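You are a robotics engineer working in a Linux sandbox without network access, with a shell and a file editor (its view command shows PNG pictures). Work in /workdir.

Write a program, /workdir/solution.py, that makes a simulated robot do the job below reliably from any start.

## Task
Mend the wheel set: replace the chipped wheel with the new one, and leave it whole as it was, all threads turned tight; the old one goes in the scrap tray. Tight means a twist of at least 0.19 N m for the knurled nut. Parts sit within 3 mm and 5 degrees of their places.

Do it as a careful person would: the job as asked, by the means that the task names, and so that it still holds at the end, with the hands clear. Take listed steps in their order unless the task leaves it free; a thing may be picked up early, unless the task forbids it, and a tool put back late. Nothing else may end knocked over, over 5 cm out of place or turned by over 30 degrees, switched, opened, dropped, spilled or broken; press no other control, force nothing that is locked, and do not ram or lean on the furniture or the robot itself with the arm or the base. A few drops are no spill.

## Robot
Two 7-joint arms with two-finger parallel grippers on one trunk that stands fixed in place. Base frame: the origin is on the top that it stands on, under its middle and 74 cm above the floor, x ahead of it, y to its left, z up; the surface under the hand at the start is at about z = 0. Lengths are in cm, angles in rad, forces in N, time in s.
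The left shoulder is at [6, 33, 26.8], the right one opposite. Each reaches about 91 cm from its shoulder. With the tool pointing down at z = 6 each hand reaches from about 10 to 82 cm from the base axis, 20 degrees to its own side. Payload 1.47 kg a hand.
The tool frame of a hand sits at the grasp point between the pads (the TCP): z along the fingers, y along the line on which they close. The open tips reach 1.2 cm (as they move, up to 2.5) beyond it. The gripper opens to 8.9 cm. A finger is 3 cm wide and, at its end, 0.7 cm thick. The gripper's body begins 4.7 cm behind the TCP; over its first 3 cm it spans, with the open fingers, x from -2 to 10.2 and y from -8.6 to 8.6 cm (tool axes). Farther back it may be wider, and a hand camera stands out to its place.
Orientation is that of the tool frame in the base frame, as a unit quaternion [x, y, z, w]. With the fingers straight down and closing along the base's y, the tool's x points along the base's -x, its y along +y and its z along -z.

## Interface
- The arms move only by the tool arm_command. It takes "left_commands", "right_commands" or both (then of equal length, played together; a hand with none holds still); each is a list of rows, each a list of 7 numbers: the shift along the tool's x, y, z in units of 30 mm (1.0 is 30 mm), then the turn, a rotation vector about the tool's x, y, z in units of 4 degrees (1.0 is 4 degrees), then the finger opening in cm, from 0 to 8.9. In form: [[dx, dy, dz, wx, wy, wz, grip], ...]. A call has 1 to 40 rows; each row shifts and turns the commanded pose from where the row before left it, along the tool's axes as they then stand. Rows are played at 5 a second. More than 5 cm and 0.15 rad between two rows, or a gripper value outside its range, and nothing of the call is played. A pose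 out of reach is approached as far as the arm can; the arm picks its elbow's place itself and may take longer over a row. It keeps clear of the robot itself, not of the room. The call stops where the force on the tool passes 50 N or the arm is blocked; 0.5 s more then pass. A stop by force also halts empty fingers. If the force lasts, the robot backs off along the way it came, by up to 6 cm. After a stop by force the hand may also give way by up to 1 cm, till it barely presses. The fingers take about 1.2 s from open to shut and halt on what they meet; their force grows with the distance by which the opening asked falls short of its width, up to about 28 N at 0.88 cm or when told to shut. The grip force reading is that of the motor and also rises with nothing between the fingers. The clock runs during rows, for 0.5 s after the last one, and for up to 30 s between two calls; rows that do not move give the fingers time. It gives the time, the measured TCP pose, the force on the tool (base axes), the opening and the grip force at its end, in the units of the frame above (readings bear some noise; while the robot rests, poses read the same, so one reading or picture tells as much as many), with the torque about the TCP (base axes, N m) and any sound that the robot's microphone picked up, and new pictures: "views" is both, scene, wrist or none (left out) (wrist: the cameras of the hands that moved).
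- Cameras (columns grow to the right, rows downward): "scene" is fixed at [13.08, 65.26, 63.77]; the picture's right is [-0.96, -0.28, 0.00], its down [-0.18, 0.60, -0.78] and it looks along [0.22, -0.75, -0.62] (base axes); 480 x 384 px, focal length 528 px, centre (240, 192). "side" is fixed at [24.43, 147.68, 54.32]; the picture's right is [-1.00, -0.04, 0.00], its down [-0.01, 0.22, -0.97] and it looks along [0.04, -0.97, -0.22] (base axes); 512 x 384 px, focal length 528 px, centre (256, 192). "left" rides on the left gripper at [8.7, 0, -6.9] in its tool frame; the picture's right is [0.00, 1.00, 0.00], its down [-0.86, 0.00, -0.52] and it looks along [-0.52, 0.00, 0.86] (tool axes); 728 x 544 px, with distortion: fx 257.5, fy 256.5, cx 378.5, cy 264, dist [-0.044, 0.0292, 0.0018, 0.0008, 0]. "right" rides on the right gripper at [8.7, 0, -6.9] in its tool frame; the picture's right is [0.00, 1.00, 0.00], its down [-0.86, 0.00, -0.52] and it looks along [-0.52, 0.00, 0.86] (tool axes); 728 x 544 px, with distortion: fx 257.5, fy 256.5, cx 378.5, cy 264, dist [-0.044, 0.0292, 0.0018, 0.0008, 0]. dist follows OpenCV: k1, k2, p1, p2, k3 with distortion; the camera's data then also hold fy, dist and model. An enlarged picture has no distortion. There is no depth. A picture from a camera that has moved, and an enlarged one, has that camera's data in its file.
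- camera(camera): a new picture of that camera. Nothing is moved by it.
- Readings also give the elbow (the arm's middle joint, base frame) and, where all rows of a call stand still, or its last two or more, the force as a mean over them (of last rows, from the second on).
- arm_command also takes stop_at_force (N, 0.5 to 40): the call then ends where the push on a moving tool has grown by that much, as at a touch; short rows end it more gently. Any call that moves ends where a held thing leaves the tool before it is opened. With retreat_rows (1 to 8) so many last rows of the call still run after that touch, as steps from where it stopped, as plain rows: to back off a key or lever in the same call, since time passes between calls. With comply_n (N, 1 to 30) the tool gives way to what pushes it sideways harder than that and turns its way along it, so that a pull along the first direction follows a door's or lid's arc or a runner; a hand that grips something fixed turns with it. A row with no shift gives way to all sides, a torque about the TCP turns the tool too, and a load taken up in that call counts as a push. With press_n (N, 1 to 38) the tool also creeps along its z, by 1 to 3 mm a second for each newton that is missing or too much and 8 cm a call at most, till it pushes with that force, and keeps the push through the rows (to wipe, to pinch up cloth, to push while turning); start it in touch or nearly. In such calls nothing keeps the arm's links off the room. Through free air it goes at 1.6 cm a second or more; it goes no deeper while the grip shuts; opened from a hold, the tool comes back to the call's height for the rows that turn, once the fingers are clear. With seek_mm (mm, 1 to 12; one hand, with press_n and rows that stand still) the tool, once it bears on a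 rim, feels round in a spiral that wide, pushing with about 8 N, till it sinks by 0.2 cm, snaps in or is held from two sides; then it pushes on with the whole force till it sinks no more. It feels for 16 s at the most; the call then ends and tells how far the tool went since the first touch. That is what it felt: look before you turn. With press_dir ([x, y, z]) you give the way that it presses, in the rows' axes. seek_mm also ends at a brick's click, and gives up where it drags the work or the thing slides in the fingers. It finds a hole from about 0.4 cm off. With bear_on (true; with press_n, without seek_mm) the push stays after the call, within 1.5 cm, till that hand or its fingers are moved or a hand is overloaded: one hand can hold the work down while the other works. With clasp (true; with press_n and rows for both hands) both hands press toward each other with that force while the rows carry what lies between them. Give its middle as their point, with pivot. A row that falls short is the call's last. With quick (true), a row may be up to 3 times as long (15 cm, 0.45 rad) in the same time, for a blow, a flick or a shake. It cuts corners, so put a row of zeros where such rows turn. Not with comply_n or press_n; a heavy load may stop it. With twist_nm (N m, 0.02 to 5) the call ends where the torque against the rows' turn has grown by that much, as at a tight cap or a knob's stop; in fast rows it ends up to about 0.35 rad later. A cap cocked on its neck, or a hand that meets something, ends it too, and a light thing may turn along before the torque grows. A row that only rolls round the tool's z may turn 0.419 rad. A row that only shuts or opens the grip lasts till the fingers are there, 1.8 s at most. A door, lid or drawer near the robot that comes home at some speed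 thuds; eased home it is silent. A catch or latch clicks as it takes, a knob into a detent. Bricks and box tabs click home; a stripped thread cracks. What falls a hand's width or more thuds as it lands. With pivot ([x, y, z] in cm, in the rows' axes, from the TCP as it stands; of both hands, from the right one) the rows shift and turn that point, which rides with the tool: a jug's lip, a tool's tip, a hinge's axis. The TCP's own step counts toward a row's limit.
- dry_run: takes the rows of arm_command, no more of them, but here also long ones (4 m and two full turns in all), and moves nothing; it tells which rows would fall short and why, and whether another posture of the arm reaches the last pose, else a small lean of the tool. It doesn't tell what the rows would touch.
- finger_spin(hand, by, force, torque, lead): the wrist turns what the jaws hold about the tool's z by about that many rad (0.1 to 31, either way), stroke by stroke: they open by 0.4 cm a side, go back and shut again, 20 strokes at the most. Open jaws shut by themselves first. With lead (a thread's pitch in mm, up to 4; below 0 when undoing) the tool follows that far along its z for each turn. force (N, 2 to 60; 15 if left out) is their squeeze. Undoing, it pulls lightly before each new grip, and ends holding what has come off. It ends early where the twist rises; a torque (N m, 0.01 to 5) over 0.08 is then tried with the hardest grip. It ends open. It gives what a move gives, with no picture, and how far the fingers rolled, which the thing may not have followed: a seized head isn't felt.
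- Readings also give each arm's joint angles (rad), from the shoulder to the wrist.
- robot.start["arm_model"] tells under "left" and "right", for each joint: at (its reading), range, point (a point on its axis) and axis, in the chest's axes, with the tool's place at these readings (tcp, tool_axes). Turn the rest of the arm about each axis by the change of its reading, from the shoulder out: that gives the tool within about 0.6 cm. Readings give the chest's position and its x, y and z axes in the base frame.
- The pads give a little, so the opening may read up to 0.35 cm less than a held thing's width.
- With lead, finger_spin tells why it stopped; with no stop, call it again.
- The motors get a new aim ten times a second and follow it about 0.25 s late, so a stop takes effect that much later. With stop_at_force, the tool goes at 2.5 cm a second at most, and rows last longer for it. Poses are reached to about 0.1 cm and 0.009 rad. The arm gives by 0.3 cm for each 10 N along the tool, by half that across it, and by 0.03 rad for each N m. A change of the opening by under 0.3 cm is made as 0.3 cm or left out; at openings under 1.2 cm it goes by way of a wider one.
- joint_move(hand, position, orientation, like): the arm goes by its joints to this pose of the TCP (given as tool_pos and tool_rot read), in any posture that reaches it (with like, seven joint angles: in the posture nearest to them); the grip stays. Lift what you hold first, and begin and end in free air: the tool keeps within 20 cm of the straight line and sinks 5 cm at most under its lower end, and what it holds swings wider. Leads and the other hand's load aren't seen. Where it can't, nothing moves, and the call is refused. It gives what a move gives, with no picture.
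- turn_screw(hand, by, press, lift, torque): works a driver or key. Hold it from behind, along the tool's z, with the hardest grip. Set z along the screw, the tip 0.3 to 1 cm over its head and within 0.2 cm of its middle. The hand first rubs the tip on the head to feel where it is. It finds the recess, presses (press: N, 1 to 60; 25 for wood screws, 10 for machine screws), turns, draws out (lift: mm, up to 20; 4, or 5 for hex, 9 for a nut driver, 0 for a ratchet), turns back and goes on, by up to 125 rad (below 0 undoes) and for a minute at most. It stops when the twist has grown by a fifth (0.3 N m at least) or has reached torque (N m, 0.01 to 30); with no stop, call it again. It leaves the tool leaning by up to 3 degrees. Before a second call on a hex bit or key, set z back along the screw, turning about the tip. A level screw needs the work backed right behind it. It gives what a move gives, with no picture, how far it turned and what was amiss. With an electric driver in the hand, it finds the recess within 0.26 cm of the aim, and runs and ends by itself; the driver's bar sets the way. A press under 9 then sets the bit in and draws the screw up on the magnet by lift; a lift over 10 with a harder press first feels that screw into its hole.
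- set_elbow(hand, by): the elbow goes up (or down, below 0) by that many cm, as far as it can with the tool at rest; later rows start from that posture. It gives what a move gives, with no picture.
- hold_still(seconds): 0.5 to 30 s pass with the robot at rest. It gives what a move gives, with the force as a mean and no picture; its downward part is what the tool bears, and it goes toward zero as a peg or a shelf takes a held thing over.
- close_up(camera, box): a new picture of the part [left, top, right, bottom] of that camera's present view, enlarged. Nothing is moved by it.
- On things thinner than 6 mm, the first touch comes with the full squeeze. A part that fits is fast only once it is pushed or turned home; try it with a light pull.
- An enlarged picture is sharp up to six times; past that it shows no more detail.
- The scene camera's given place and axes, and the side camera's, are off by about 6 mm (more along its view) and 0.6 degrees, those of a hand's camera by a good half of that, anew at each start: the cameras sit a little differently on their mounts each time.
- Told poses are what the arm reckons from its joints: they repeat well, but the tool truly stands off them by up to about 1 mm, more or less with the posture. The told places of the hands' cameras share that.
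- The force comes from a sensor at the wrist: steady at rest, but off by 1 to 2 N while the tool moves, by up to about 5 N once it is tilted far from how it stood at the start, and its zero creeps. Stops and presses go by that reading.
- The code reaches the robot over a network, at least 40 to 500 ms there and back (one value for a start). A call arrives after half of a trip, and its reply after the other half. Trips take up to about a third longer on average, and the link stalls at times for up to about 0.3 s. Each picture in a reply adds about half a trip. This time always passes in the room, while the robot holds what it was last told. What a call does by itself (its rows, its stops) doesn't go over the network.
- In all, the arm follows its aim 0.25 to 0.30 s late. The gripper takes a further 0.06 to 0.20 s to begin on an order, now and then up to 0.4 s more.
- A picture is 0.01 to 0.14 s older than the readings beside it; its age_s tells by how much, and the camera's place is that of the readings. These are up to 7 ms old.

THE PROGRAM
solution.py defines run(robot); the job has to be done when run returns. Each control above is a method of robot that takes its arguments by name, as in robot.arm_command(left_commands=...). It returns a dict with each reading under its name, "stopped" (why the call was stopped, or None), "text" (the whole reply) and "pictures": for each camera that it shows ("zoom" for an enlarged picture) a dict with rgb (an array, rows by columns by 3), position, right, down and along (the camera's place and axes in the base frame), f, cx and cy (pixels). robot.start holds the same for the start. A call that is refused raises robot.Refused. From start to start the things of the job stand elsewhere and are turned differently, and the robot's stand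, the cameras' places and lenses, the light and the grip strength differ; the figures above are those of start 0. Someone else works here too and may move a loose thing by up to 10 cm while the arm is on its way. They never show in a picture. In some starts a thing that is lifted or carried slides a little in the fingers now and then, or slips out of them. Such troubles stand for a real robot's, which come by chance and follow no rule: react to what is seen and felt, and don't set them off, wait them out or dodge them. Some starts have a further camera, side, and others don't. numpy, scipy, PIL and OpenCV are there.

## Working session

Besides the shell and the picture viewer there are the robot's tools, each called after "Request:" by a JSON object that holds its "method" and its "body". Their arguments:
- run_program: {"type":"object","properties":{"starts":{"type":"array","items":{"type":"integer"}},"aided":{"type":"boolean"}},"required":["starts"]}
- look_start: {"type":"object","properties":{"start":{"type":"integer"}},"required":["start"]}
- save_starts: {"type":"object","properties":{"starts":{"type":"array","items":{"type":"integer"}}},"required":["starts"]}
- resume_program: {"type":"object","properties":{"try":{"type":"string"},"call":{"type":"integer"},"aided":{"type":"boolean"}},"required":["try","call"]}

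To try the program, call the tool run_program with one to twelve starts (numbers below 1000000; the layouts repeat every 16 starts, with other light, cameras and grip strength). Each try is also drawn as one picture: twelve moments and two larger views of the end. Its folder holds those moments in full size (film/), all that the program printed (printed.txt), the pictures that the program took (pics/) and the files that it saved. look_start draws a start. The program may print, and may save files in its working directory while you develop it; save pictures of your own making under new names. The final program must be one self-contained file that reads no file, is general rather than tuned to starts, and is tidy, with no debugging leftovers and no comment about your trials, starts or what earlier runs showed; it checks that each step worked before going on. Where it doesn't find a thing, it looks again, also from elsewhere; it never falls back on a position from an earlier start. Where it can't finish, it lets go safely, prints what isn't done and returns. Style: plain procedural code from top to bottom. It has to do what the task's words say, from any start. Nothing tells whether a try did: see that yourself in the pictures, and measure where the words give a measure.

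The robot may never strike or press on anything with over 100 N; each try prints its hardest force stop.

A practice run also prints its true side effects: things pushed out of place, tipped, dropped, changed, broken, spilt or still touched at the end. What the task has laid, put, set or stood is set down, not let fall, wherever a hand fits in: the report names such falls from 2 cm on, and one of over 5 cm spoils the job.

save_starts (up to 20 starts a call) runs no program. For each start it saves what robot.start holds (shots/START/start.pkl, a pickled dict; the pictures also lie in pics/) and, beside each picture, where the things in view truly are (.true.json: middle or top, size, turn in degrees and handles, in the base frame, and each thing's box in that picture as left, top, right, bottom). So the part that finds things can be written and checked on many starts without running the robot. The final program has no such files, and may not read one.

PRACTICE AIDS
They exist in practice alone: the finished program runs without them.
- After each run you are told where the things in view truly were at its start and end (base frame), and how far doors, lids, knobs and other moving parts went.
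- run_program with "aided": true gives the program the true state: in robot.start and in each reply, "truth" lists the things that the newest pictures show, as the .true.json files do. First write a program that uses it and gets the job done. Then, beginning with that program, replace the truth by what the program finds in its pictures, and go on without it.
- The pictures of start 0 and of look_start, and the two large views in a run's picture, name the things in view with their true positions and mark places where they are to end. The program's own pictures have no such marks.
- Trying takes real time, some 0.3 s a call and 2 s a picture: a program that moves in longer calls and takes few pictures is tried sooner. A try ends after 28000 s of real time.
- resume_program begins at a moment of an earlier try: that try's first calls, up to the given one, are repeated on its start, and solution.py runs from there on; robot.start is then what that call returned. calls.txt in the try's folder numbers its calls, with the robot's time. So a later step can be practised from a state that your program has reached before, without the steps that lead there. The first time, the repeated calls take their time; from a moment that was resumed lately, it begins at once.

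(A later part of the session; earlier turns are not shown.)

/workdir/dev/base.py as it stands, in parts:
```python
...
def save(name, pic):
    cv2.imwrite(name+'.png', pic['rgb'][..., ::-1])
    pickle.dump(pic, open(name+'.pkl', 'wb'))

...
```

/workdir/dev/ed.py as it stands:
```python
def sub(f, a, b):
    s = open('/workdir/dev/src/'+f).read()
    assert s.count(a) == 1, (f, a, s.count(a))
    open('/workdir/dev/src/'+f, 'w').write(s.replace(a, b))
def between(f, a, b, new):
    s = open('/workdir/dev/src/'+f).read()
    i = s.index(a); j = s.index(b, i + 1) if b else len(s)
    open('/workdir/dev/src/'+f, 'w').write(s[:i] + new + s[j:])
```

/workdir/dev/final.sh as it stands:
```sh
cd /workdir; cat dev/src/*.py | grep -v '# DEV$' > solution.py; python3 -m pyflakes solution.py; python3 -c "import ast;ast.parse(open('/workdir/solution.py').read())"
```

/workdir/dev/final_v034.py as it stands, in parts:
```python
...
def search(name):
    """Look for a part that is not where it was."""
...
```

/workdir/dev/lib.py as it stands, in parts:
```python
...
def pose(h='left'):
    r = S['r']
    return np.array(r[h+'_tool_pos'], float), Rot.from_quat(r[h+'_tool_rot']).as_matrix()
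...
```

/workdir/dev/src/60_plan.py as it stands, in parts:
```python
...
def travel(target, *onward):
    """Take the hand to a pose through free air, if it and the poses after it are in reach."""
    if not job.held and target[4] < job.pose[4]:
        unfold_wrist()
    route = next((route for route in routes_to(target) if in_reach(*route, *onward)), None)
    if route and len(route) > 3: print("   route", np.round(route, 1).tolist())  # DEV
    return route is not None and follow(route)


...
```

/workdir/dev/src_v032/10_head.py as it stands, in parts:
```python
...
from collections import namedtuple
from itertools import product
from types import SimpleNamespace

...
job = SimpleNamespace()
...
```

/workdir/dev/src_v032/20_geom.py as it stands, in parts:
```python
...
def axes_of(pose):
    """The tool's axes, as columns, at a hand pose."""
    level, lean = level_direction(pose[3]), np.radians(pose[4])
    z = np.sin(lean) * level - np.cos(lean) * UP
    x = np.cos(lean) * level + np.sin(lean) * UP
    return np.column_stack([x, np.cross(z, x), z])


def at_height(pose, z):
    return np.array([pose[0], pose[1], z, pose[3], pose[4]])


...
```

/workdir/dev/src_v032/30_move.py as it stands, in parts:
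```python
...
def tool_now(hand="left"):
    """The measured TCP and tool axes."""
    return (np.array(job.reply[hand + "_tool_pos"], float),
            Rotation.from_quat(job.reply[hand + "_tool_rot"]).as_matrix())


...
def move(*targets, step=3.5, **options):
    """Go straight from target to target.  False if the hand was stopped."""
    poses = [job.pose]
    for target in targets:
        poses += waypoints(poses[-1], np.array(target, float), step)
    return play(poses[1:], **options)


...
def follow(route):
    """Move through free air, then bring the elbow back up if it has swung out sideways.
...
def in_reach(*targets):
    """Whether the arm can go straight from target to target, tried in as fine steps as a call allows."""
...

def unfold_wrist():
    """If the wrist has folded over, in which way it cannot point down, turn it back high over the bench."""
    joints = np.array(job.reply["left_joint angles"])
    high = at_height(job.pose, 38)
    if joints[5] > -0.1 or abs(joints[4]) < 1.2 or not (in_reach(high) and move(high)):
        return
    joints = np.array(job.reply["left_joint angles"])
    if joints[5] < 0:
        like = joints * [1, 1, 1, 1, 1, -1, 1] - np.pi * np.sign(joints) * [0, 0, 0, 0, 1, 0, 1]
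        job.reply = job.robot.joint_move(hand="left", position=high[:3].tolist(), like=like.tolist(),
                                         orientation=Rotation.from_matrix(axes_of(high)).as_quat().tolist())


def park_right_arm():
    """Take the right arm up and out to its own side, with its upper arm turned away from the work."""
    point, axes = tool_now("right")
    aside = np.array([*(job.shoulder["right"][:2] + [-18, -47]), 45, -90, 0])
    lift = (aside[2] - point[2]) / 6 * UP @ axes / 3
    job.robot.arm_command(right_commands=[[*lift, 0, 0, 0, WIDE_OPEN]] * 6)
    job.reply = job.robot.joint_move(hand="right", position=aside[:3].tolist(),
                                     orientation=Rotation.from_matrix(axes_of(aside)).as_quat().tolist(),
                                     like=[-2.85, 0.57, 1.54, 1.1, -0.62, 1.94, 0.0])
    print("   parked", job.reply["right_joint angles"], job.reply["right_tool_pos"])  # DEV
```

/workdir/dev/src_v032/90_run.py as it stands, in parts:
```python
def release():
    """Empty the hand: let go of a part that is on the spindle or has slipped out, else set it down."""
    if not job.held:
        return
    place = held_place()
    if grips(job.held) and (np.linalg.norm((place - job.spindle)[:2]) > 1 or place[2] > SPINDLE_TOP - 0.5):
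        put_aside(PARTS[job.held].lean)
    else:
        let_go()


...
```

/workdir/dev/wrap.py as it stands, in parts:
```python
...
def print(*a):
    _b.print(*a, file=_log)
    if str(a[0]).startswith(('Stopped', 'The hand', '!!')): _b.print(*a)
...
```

View /workdir/m.png

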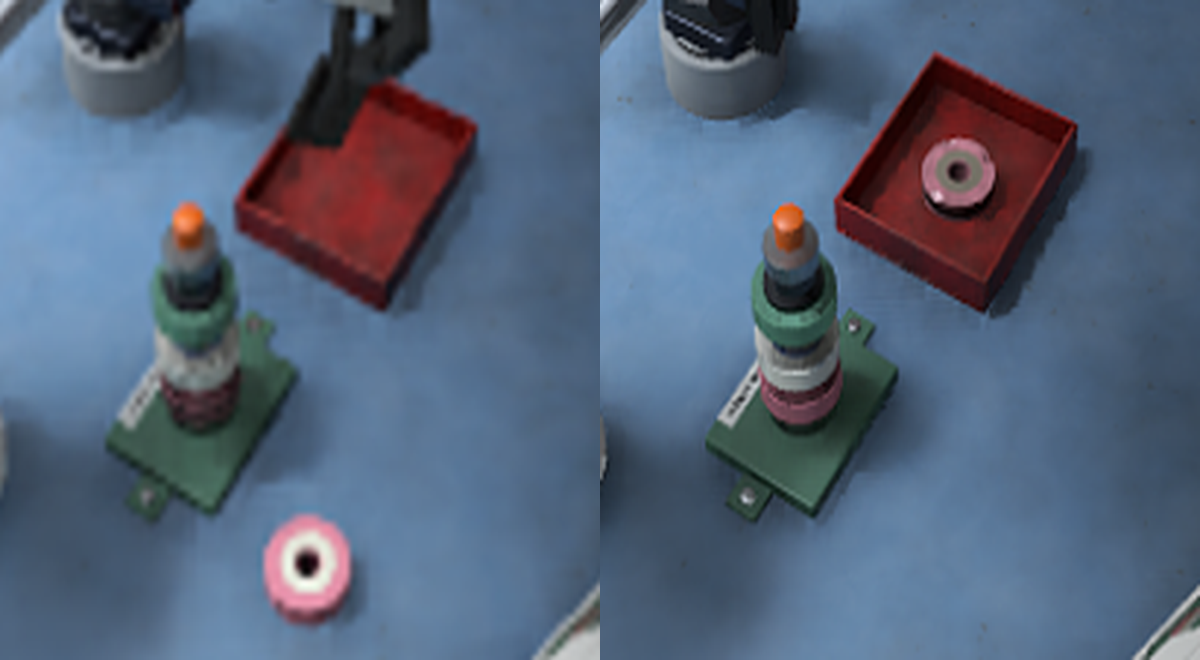

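```bash
cd /workdir; cat runs/034_start304/pics/$(ls runs/034_start304/pics | grep zoom.json | sed -n 20p) | head -c 700; echo; cat > dev/around.py <<'EOF'
import sys, glob, re
from PIL import Image, ImageDraw
rows = []
for spec in sys.argv[1:]:
    run, call = spec.split(':'); call = int(call)
    calls = [l.split() for l in open(f'/workdir/runs/{run}/calls.txt')]
    shots = [c for c in calls if c[3] in ('camera', 'close_up')]
    files = [f for f in sorted(glob.glob(f'/workdir/runs/{run}/pics/*.png')) if not f.split('/')[-1].startswith('000')]
    assert len(files) == len(shots), (len(files), len(shots))
    k = next(i for i, c in enumerate(shots) if int(c[0]) > call)
    rows.append([(run, shots[i][0], shots[i][1], files[i]) for i in range(k - 2, k + 3)])
    print(spec, ' '.join(f'{c[0]}:{c[3][:5]}@{c[1]}' for c in calls[call - 12:call + 4]))
out = Image.new('RGB', (5 * 300, 224 * len(rows)))
for j, row in enumerate(rows):
    for i, (run, c, t, f) in enumerate(row):
        im = Image.open(f).convert('RGB').resize((300, 224))
        ImageDraw.Draw(im).text((3, 3), f'{run} call {c} t{t}', fill='yellow')
        out.paste(im, (300 * i, 224 * j))
out.save('/workdir/m.png')
EOF
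python3 dev/around.py 034_start304:99 034_start304:122 034_start304:333 034_start305:182 034_start305:198 034_start311:289 034_start312:121
```

```text
{"position": [20.88, -10.64, 31.11], "right": [-0.9632, 0.2686, -0.0026], "down": [0.2613, 0.935, -0.2398], "along": [-0.062, -0.2316, -0.9709], "f": 1093.1, "cx": 355.8, "cy": -47.1, "age_s": 0.034}
034_start304:99 88:arm_c@198.6 89:arm_c@200.1 90:arm_c@201.5 91:close@201.8 92:dry_r@202.5 93:arm_c@208.1 94:close@208.4 95:arm_c@212.3 96:arm_c@213.9 97:arm_c@216.3 98:arm_c@218.0 99:hold_@220.3 100:dry_r@220.7 101:arm_c@221.9 102:close@222.2 103:dry_r@222.8
034_start304:122 111:arm_c@239.1 112:arm_c@240.8 113:arm_c@242.2 114:close@242.5 115:dry_r@243.2 116:arm_c@245.3 117:close@245.6 118:arm_c@250.1 119:arm_c@252.2 120:arm_c@253.8 121:arm_c@255.7 122:hold_@258.0 123:dry_r@258.4 124:arm_c@259.6 125:close@259.9 126:dry_r@260.5
034_start304:333 322:dry_r@619.8 323:arm_c@625.4 324:set_e@626.6 325:close@626.9 326:arm_c@628.3 327:arm_c@630.5 328:arm_c@632.1 329:arm_c@633.4 330:dry_r@633.8 331:arm_c@635.5 332:arm_c@637.5 333:hold_@639.8 334:arm_c@640.9 335:camer@641.2 336:dry_r@643.1 337:arm_c@645.1
034_start305:182 171:camer@331.7 172:dry_r@333.5 173:arm_c@336.4 174:close@336.6 175:arm_c@337.6 176:arm_c@339.7 177:arm_c@341.7 178:arm_c@342.8 179:dry_r@343.1 180:arm_c@345.0 181:arm_c@347.0 182:hold_@349.2 183:arm_c@350.0 184:camer@350.2 185:dry_r@351.8 186:arm_c@355.6
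034_start305:198 187:close@355.8 188:dry_r@356.2 189:arm_c@360.1 190:close@360.3 191:arm_c@361.3 192:arm_c@363.4 193:arm_c@365.4 194:arm_c@366.6 195:dry_r@366.8 196:arm_c@369.3 197:arm_c@371.2 198:hold_@373.3 199:dry_r@373.5 200:arm_c@374.4 201:close@374.5 202:close@374.8
034_start311:289 278:dry_r@541.6 279:arm_c@544.0 280:set_e@545.3 281:close@545.5 282:arm_c@546.7 283:arm_c@548.9 284:arm_c@550.6 285:arm_c@551.8 286:dry_r@552.2 287:arm_c@553.8 288:arm_c@555.6 289:hold_@557.8 290:arm_c@558.8 291:camer@559.0 292:dry_r@560.6 293:arm_c@563.5
034_start312:121 110:set_e@253.5 111:close@253.9 112:arm_c@258.1 113:arm_c@259.6 114:arm_c@261.2 115:close@261.8 116:dry_r@262.6 117:arm_c@265.7 118:set_e@266.9 119:close@267.4 120:arm_c@270.2 121:hold_@272.7 122:dry_r@273.2 123:dry_r@273.6 124:dry_r@274.1 125:dry_r@274.6
```

View /workdir/m.png

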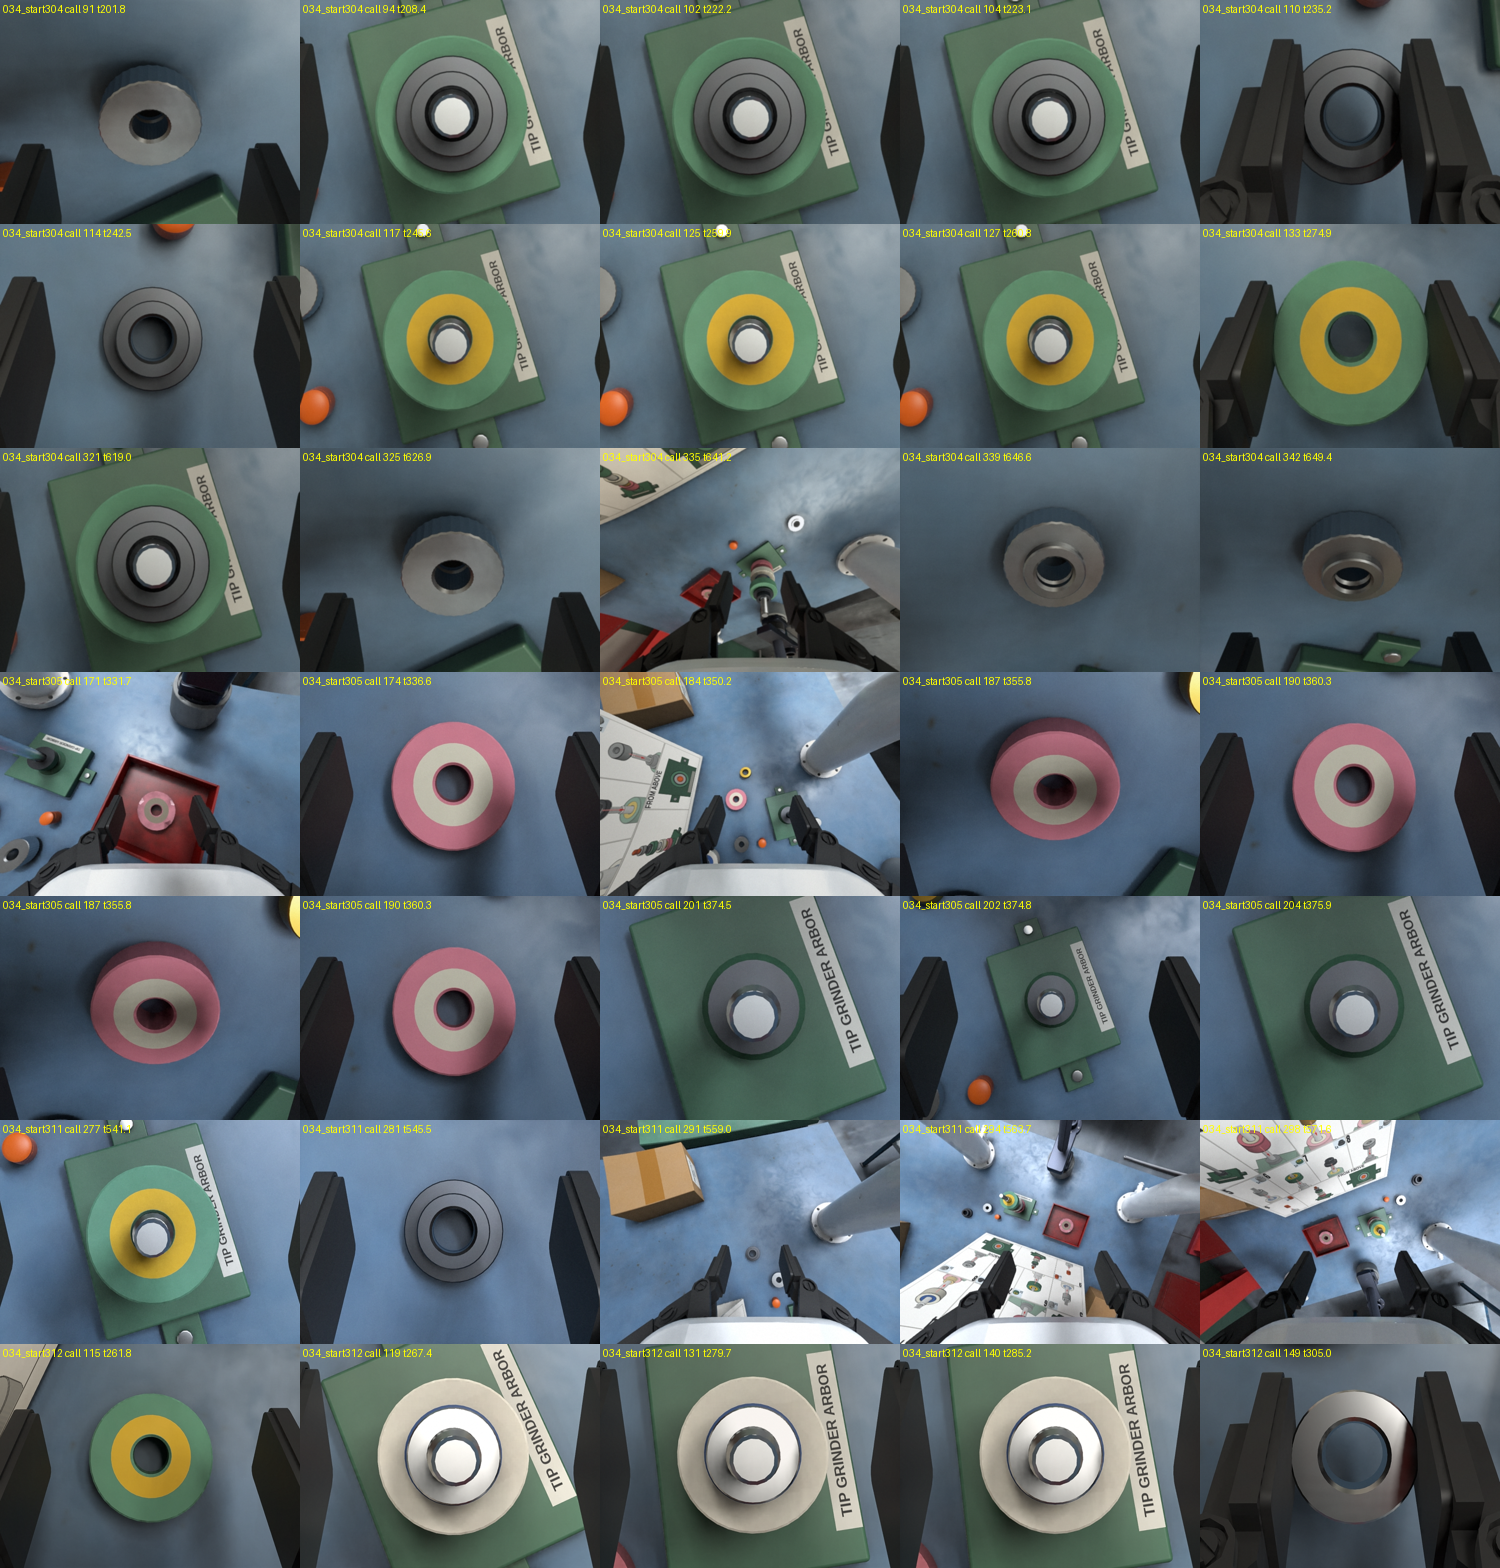

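```bash
cd /workdir; cmp solution.py dev/final_v034.py && cat > solution.py <<'EOF'
def run(robot):
    print(robot.start["stopped"])
    print("\n".join(l for l in robot.start["text"].split("\n") if not l.startswith(("right", "chest"))))
EOF
python3 dev/around.py 034_start315:170 034_start315:186 034_start315:200
```

```text
034_start315:170 159:arm_c@345.7 160:set_e@347.3 161:close@347.5 162:arm_c@354.5 163:arm_c@356.6 164:arm_c@362.9 165:dry_r@363.4 166:dry_r@364.1 167:dry_r@364.4 168:dry_r@364.7 169:arm_c@368.7 170:close@369.0 171:arm_c@372.7 172:arm_c@374.1 173:arm_c@375.5 174:close@375.7
034_start315:186 175:camer@376.2 176:dry_r@378.4 177:arm_c@383.7 178:set_e@385.2 179:close@385.4 180:arm_c@386.6 181:arm_c@388.8 182:arm_c@390.8 183:arm_c@392.0 184:dry_r@392.3 185:arm_c@395.5 186:camer@395.8 187:dry_r@397.7 188:arm_c@398.7 189:close@398.9 190:arm_c@402.6
034_start315:200 189:close@398.9 190:arm_c@402.6 191:arm_c@404.2 192:arm_c@405.6 193:close@405.8 194:camer@411.3 195:dry_r@413.6 196:arm_c@420.4 197:set_e@421.6 198:close@421.8 199:camer@426.0 200:dry_r@427.3 201:arm_c@430.8 202:set_e@432.2 203:close@432.5 204:dry_r@437.9
```

Request:
{"method": "resume_program", "body": {"try": "034_start312", "call": 120}}

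```text
start 312: the program ran to its end; ended at 270 s after 0 calls; force stops 0; side effects: none; picture: runs/035_start312/film.png
truly, at the start (base frame, cm): new wheel middle [24.8, -9.9, 0.8], turned 106.0 degrees; short spacer middle [16.0, -15.0, 5.0], turned -90.0 degrees; white wheel middle [16.0, -15.0, 6.4], turned -90.0 degrees; long spacer middle [16.0, -15.0, 8.2], turned -90.0 degrees; green wheel middle [16.0, -15.0, 10.0], turned -90.0 degrees; clamping flange middle [16.0, -15.0, 11.6], turned -90.0 degrees; knurled nut middle [16.0, -15.0, 13.3], turned -90.0 degrees; thread cap middle [16.0, -15.0, 15.2], turned -90.0 degrees; chipped wheel middle [16.0, -15.0, 3.6], turned -90.0 degrees; scrap tray top [17.0, 5.0, 0.4], turned -90.0 degrees; leaflet middle [45.2, -9.3, 13.3], turned -101.0 degrees; dressing stick carton middle [48.0, -62.0, 3.0], turned -83.0 degrees
truly, at the end (base frame, cm): new wheel middle [24.8, -9.9, 0.8], turned 106.0 degrees; short spacer middle [16.0, -15.0, 5.0], turned -90.0 degrees; white wheel middle [16.0, -15.0, 6.4], turned -90.0 degrees; long spacer middle [16.0, -15.0, 8.2], turned -90.0 degrees; green wheel middle [32.1, 8.0, 0.8], turned -55.0 degrees; clamping flange middle [30.0, -1.1, 0.8], turned -66.0 degrees; knurled nut middle [27.0, -24.9, 0.8], turned 159.0 degrees; thread cap middle [25.0, -20.0, 0.9], turned -53.0 degrees; chipped wheel middle [16.0, -15.0, 3.6], turned -90.0 degrees; scrap tray top [17.0, 5.0, 0.4], turned -90.0 degrees; scrap tray middle [17.0, 5.0, 1.4], turned -90.0 degrees; leaflet middle [45.2, -9.3, 13.3], turned -101.0 degrees
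None
clock: 270.2
left_tool_pos: [16.35, -13.99, 16.98]
left_tool_rot: [-0.509, 0.77, -0.211, -0.321]
left_force: [-0.3, -0.8, 0.1]
left_ft_torque: [0.11, -0.02, 0.01]
left_opening: 4.88
left_gripper_force: 0.0
left_joint angles: [3.061, -0.607, -1.827, 2.077, -3.047, -0.372, 2.108]
left_elbow: [24.2, 29.4, 50.11]
left hand out of reach, approached as far as the arm can: row 8 (row 8: joint 1, 5 at its end (1 is at the shoulder); short by 0.6 cm and 0.0 rad)
left joints allow a turn about the tool's z of: [5.061, -1.047]
head pan, tilt: [-0.154, 1.204]
```

```bash
cd /workdir; cp dev/final_v034.py solution.py; cat runs/035_start312/printed.txt; sed -n 116,150p runs/034_start312/calls.txt | tr '\n' ';'
```

```text
None
clock: 270.2
left_tool_pos: [16.35, -13.99, 16.98]
left_tool_rot: [-0.509, 0.77, -0.211, -0.321]
left_force: [-0.3, -0.8, 0.1]
left_ft_torque: [0.11, -0.02, 0.01]
left_opening: 4.88
left_gripper_force: 0.0
left_joint angles: [3.061, -0.607, -1.827, 2.077, -3.047, -0.372, 2.108]
left_elbow: [24.2, 29.4, 50.11]
left hand out of reach, approached as far as the arm can: row 8 (row 8: joint 1, 5 at its end (1 is at the shoulder); short by 0.6 cm and 0.0 rad)
left joints allow a turn about the tool's z of: [5.061, -1.047]
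head pan, tilt: [-0.154, 1.204]
116 262.6 s dry_run;117 265.7 s arm_command;118 266.9 s set_elbow;119 267.4 s close_up;120 270.2 s arm_command;121 272.7 s hold_still;122 273.2 s dry_run;123 273.6 s dry_run;124 274.1 s dry_run;125 274.6 s dry_run;126 275.1 s dry_run;127 275.6 s dry_run;128 276.1 s dry_run;129 277.6 s arm_command;130 279.2 s set_elbow;131 279.7 s close_up;132 280.5 s dry_run;133 280.9 s dry_run;134 281.4 s dry_run;135 281.8 s dry_run;136 282.3 s dry_run;137 282.8 s dry_run;138 283.3 s dry_run;139 284.8 s set_elbow;140 285.2 s close_up;141 290.7 s arm_command;142 292.4 s arm_command;143 297.2 s arm_command;144 298.0 s dry_run;145 298.5 s dry_run;146 299.1 s dry_run;147 302.9 s arm_command;148 304.5 s set_elbow;149 305.0 s close_up;150 309.0 s arm_command;
```

View /workdir/m.png

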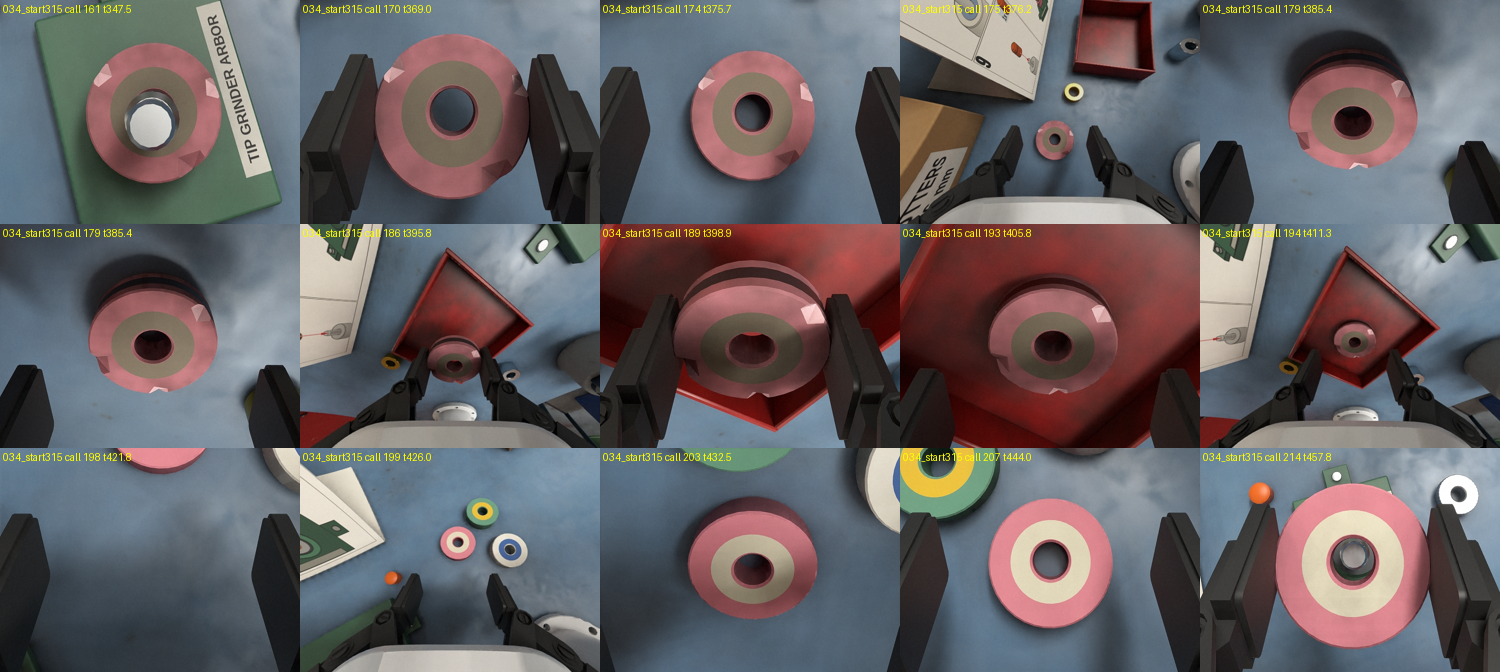

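```bash
cd /workdir; cmp solution.py dev/final_v034.py && echo restored; python3 - <<'EOF'
import glob, re, numpy as np
for f in sorted(glob.glob('/workdir/runs/0[23][0-9]_*/log.txt')):
    run = f.split('/')[-2]
    if run[:3] < '026': continue
    q = []; n = []
    for l in open(f):
        m = re.search(r'^# (\d+).* q \[([^\]]*)\]', l)
        if m: q.append([float(v) for v in m.group(2).split()]); n.append(int(m.group(1)))
    if not q: continue
    q = np.array(q); n = np.array(n)
    w = np.abs(q[:, 0]) > 2.4
    w5 = np.abs(q[:, 4]) > 2.6
    if w.any() or w5.any():
        print(run, 'q1 max %.1f' % np.abs(q[:, 0]).max(), 'calls', (n[w].min(), n[w].max(), w.sum()) if w.any() else '', 'q5 max %.1f' % np.abs(q[:, 4]).max(), w5.sum(), 'dryNO', sum('dry NO' in l for l in open(f)))
print(len(glob.glob('/workdir/runs/0[23][0-9]_*/log.txt')))
EOF
python3 - <<'EOF'
import pickle,glob
s=pickle.load(open(sorted(glob.glob('/workdir/shots/*/start.pkl'))[0],'rb'))
print(s['arm_model']['left']['range'])
EOF
```

```text
restored
028_start131 q1 max 3.0 calls (np.int64(369), np.int64(429), np.int64(34)) q5 max 1.9 0 dryNO 20
84
[[-3.05433, 3.05433], [-2.02458, 2.05949], [-3.05433, 3.05433], [-0.05236, 3.15905], [-3.05433, 3.05433], [-1.65806, 3.10669], [-3.05433, 3.05433]]
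```

```bash
cd /workdir/dev; rm -rf src_v034; cp -r src src_v034; cat > e1.py <<'EOF'
from ed import *
between('30_move.py', 'def unfold_wrist():', 'def park_right_arm', '''def unwind_arm(to_point_down):
    """High over the bench, turn back a shoulder that has wound round, or a wrist too folded over to point down."""
    joints, high = job.reply["left_joint angles"], at_height(job.pose, 38)
    wound, folded = abs(joints[0]) > 2.4, joints[5] < -0.1 and abs(joints[4]) > 1.2
    if not ((wound or (folded and to_point_down)) and in_reach(high) and move(high)):
        return
    like = np.array(job.reply["left_joint angles"])
    for three, flip in ((like[:3], abs(like[0]) > 2), (like[4:], like[5] < 0)):
        if flip:
            three[:] = three * [1, -1, 1] - np.pi * np.sign(three) * [1, 0, 1]
    job.reply = job.robot.joint_move(hand="left", position=high[:3].tolist(), like=like.tolist(),
                                     orientation=Rotation.from_matrix(axes_of(high)).as_quat().tolist())


''')
sub('60_plan.py', '''    if not job.held and target[4] < job.pose[4]:
        unfold_wrist()
''', '''    if not job.held:
        unwind_arm(target[4] < job.pose[4])
''')
EOF
python3 e1.py; cat > exp9.py <<'EOF'
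def run(robot):
    job.robot, job.reply = robot, robot.start
    job.shoulder = {"left": np.array([6, 33, 26.8]), "right": np.array([6, -33, 26.8])}
    point, axes = job.aim = tool_now()
    heading = np.degrees(np.arctan2(axes[1, 0], axes[0, 0]))
    job.pose = np.array([*point, (heading + 250) % 360 - 250, np.degrees(np.arccos(-axes[2, 2]))])
    job.opening, job.held, job.clicked = 4.9, None, False
    start = job.pose.copy()
    print('pose', job.pose, 'reach high', in_reach(at_height(job.pose, 38)))
    unwind_arm(False)
    print('reach low', in_reach(at_height(start, 22), at_height(start, 10)))
    follow([at_height(start, 22)])
    print('reach low', in_reach(at_height(start, 10)))
EOF
cd ..; sh dev/build.sh dev/exp9.py
```

```text
(no output)
```

Request:
{"method": "resume_program", "body": {"try": "034_start312", "call": 120}}

```text
start 312: the program ran to its end; ended at 282 s after 7 calls; force stops 0; side effects: none; picture: runs/036_start312/film.png
truly, at the start (base frame, cm): new wheel middle [24.8, -9.9, 0.8], turned 106.0 degrees; short spacer middle [16.0, -15.0, 5.0], turned -90.0 degrees; white wheel middle [16.0, -15.0, 6.4], turned -90.0 degrees; long spacer middle [16.0, -15.0, 8.2], turned -90.0 degrees; green wheel middle [16.0, -15.0, 10.0], turned -90.0 degrees; clamping flange middle [16.0, -15.0, 11.6], turned -90.0 degrees; knurled nut middle [16.0, -15.0, 13.3], turned -90.0 degrees; thread cap middle [16.0, -15.0, 15.2], turned -90.0 degrees; chipped wheel middle [16.0, -15.0, 3.6], turned -90.0 degrees; scrap tray top [17.0, 5.0, 0.4], turned -90.0 degrees; leaflet middle [45.2, -9.3, 13.3], turned -101.0 degrees; dressing stick carton middle [48.0, -62.0, 3.0], turned -83.0 degrees
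truly, at the end (base frame, cm): new wheel middle [24.8, -9.9, 0.8], turned 106.0 degrees; short spacer middle [16.0, -15.0, 5.0], turned -90.0 degrees; white wheel middle [16.0, -15.0, 6.4], turned -90.0 degrees; long spacer middle [16.0, -15.0, 8.2], turned -90.0 degrees; green wheel middle [32.1, 8.0, 0.8], turned -55.0 degrees; clamping flange middle [30.0, -1.1, 0.8], turned -66.0 degrees; knurled nut middle [27.0, -24.9, 0.8], turned 159.0 degrees; thread cap middle [25.0, -20.0, 0.9], turned -53.0 degrees; chipped wheel middle [16.0, -15.0, 3.6], turned -90.0 degrees; scrap tray top [17.0, 5.0, 0.4], turned -90.0 degrees; scrap tray middle [17.0, 5.0, 1.4], turned -90.0 degrees; leaflet middle [45.2, -9.3, 13.3], turned -101.0 degrees
```

```bash
cd /workdir; cp dev/final_v034.py solution.py; cat runs/036_start312/log.txt | cut -c1-330
```

```text
pose [  16.35  -13.99   16.98 -113.01   45.19] reach high True
# 3 unwind_arm t273 [16.37, -13.97, 38.05] az-113/45 F [-0.2, -0.8, 0.0] Tz 0.01 o 4.88 0.1 q [ 3.  -0.2 -1.8  1.7 -2.7 -0.9  2.1] e [14 29 55]  
# 4 joint_move t279 [16.34, -13.94, 38.02] az-113/45 F [-0.3, -1.0, 0.1] Tz 0.0 o 4.88 0.1 q [ 0.4 -0.5  0.6  2.2  1.1  1.1 -1.4] e [-4 34 55]  
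reach low True
# 6 follow t282 [16.28, -14.0, 21.9] az-113/45 F [-0.2, -0.8, -0.2] Tz 0.0 o 4.88 0.1 q [ 0.5 -0.3  0.7  2.5  1.3  0.7 -1.8] e [ 1 32 56]  
reach low True
```

```bash
cd /workdir/dev; cat > e1.py <<'EOF'
from ed import *
sub('30_move.py', '''    job.reply = job.robot.joint_move(hand="left", position=high[:3].tolist(), like=like.tolist(),
                                     orientation=Rotation.from_matrix(axes_of(high)).as_quat().tolist())
''', '''    with suppress(job.robot.Refused):
        job.reply = job.robot.joint_move(hand="left", position=high[:3].tolist(), like=like.tolist(),
                                         orientation=Rotation.from_matrix(axes_of(high)).as_quat().tolist())
''')
sub('10_head.py', '''from itertools import product
''', '''from contextlib import suppress
from itertools import product
''')
EOF
python3 e1.py; cd ..; sh dev/final.sh 2>&1 | grep -v pyflakes; awk 'length>120' solution.py | wc -l; grep -n 'unfold_wrist\|DEV\|print(' solution.py; diff dev/final_v034.py solution.py; cp solution.py dev/final_v037.py
```

```text
0
1664:        print(f"Stopped: {trouble}.")
1665:        print("Not done:", ", ".join(f"{step.__name__.replace('_', ' ')} the {name}" for step, name in steps))
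1669:        print(f"The hand could not be taken clear: {trouble}.")
8a9
> from contextlib import suppress
305,309c306,310
< def unfold_wrist():
<     """If the wrist has folded over, in which way it cannot point down, turn it back high over the bench."""
<     joints = np.array(job.reply["left_joint angles"])
<     high = at_height(job.pose, 38)
<     if joints[5] > -0.1 or abs(joints[4]) < 1.2 or not (in_reach(high) and move(high)):
---
> def unwind_arm(to_point_down):
>     """High over the bench, turn back a shoulder that has wound round, or a wrist too folded over to point down."""
>     joints, high = job.reply["left_joint angles"], at_height(job.pose, 38)
>     wound, folded = abs(joints[0]) > 2.4, joints[5] < -0.1 and abs(joints[4]) > 1.2
>     if not ((wound or (folded and to_point_down)) and in_reach(high) and move(high)):
311,313c312,316
<     joints = np.array(job.reply["left_joint angles"])
<     if joints[5] < 0:
<         like = joints * [1, 1, 1, 1, 1, -1, 1] - np.pi * np.sign(joints) * [0, 0, 0, 0, 1, 0, 1]
---
>     like = np.array(job.reply["left_joint angles"])
>     for three, flip in ((like[:3], abs(like[0]) > 2), (like[4:], like[5] < 0)):
>         if flip:
>             three[:] = three * [1, -1, 1] - np.pi * np.sign(three) * [1, 0, 1]
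>     with suppress(job.robot.Refused):
1075,1076c1078,1079
<     if not job.held and target[4] < job.pose[4]:
<         unfold_wrist()
---
>     if not job.held:
>         unwind_arm(target[4] < job.pose[4])
```

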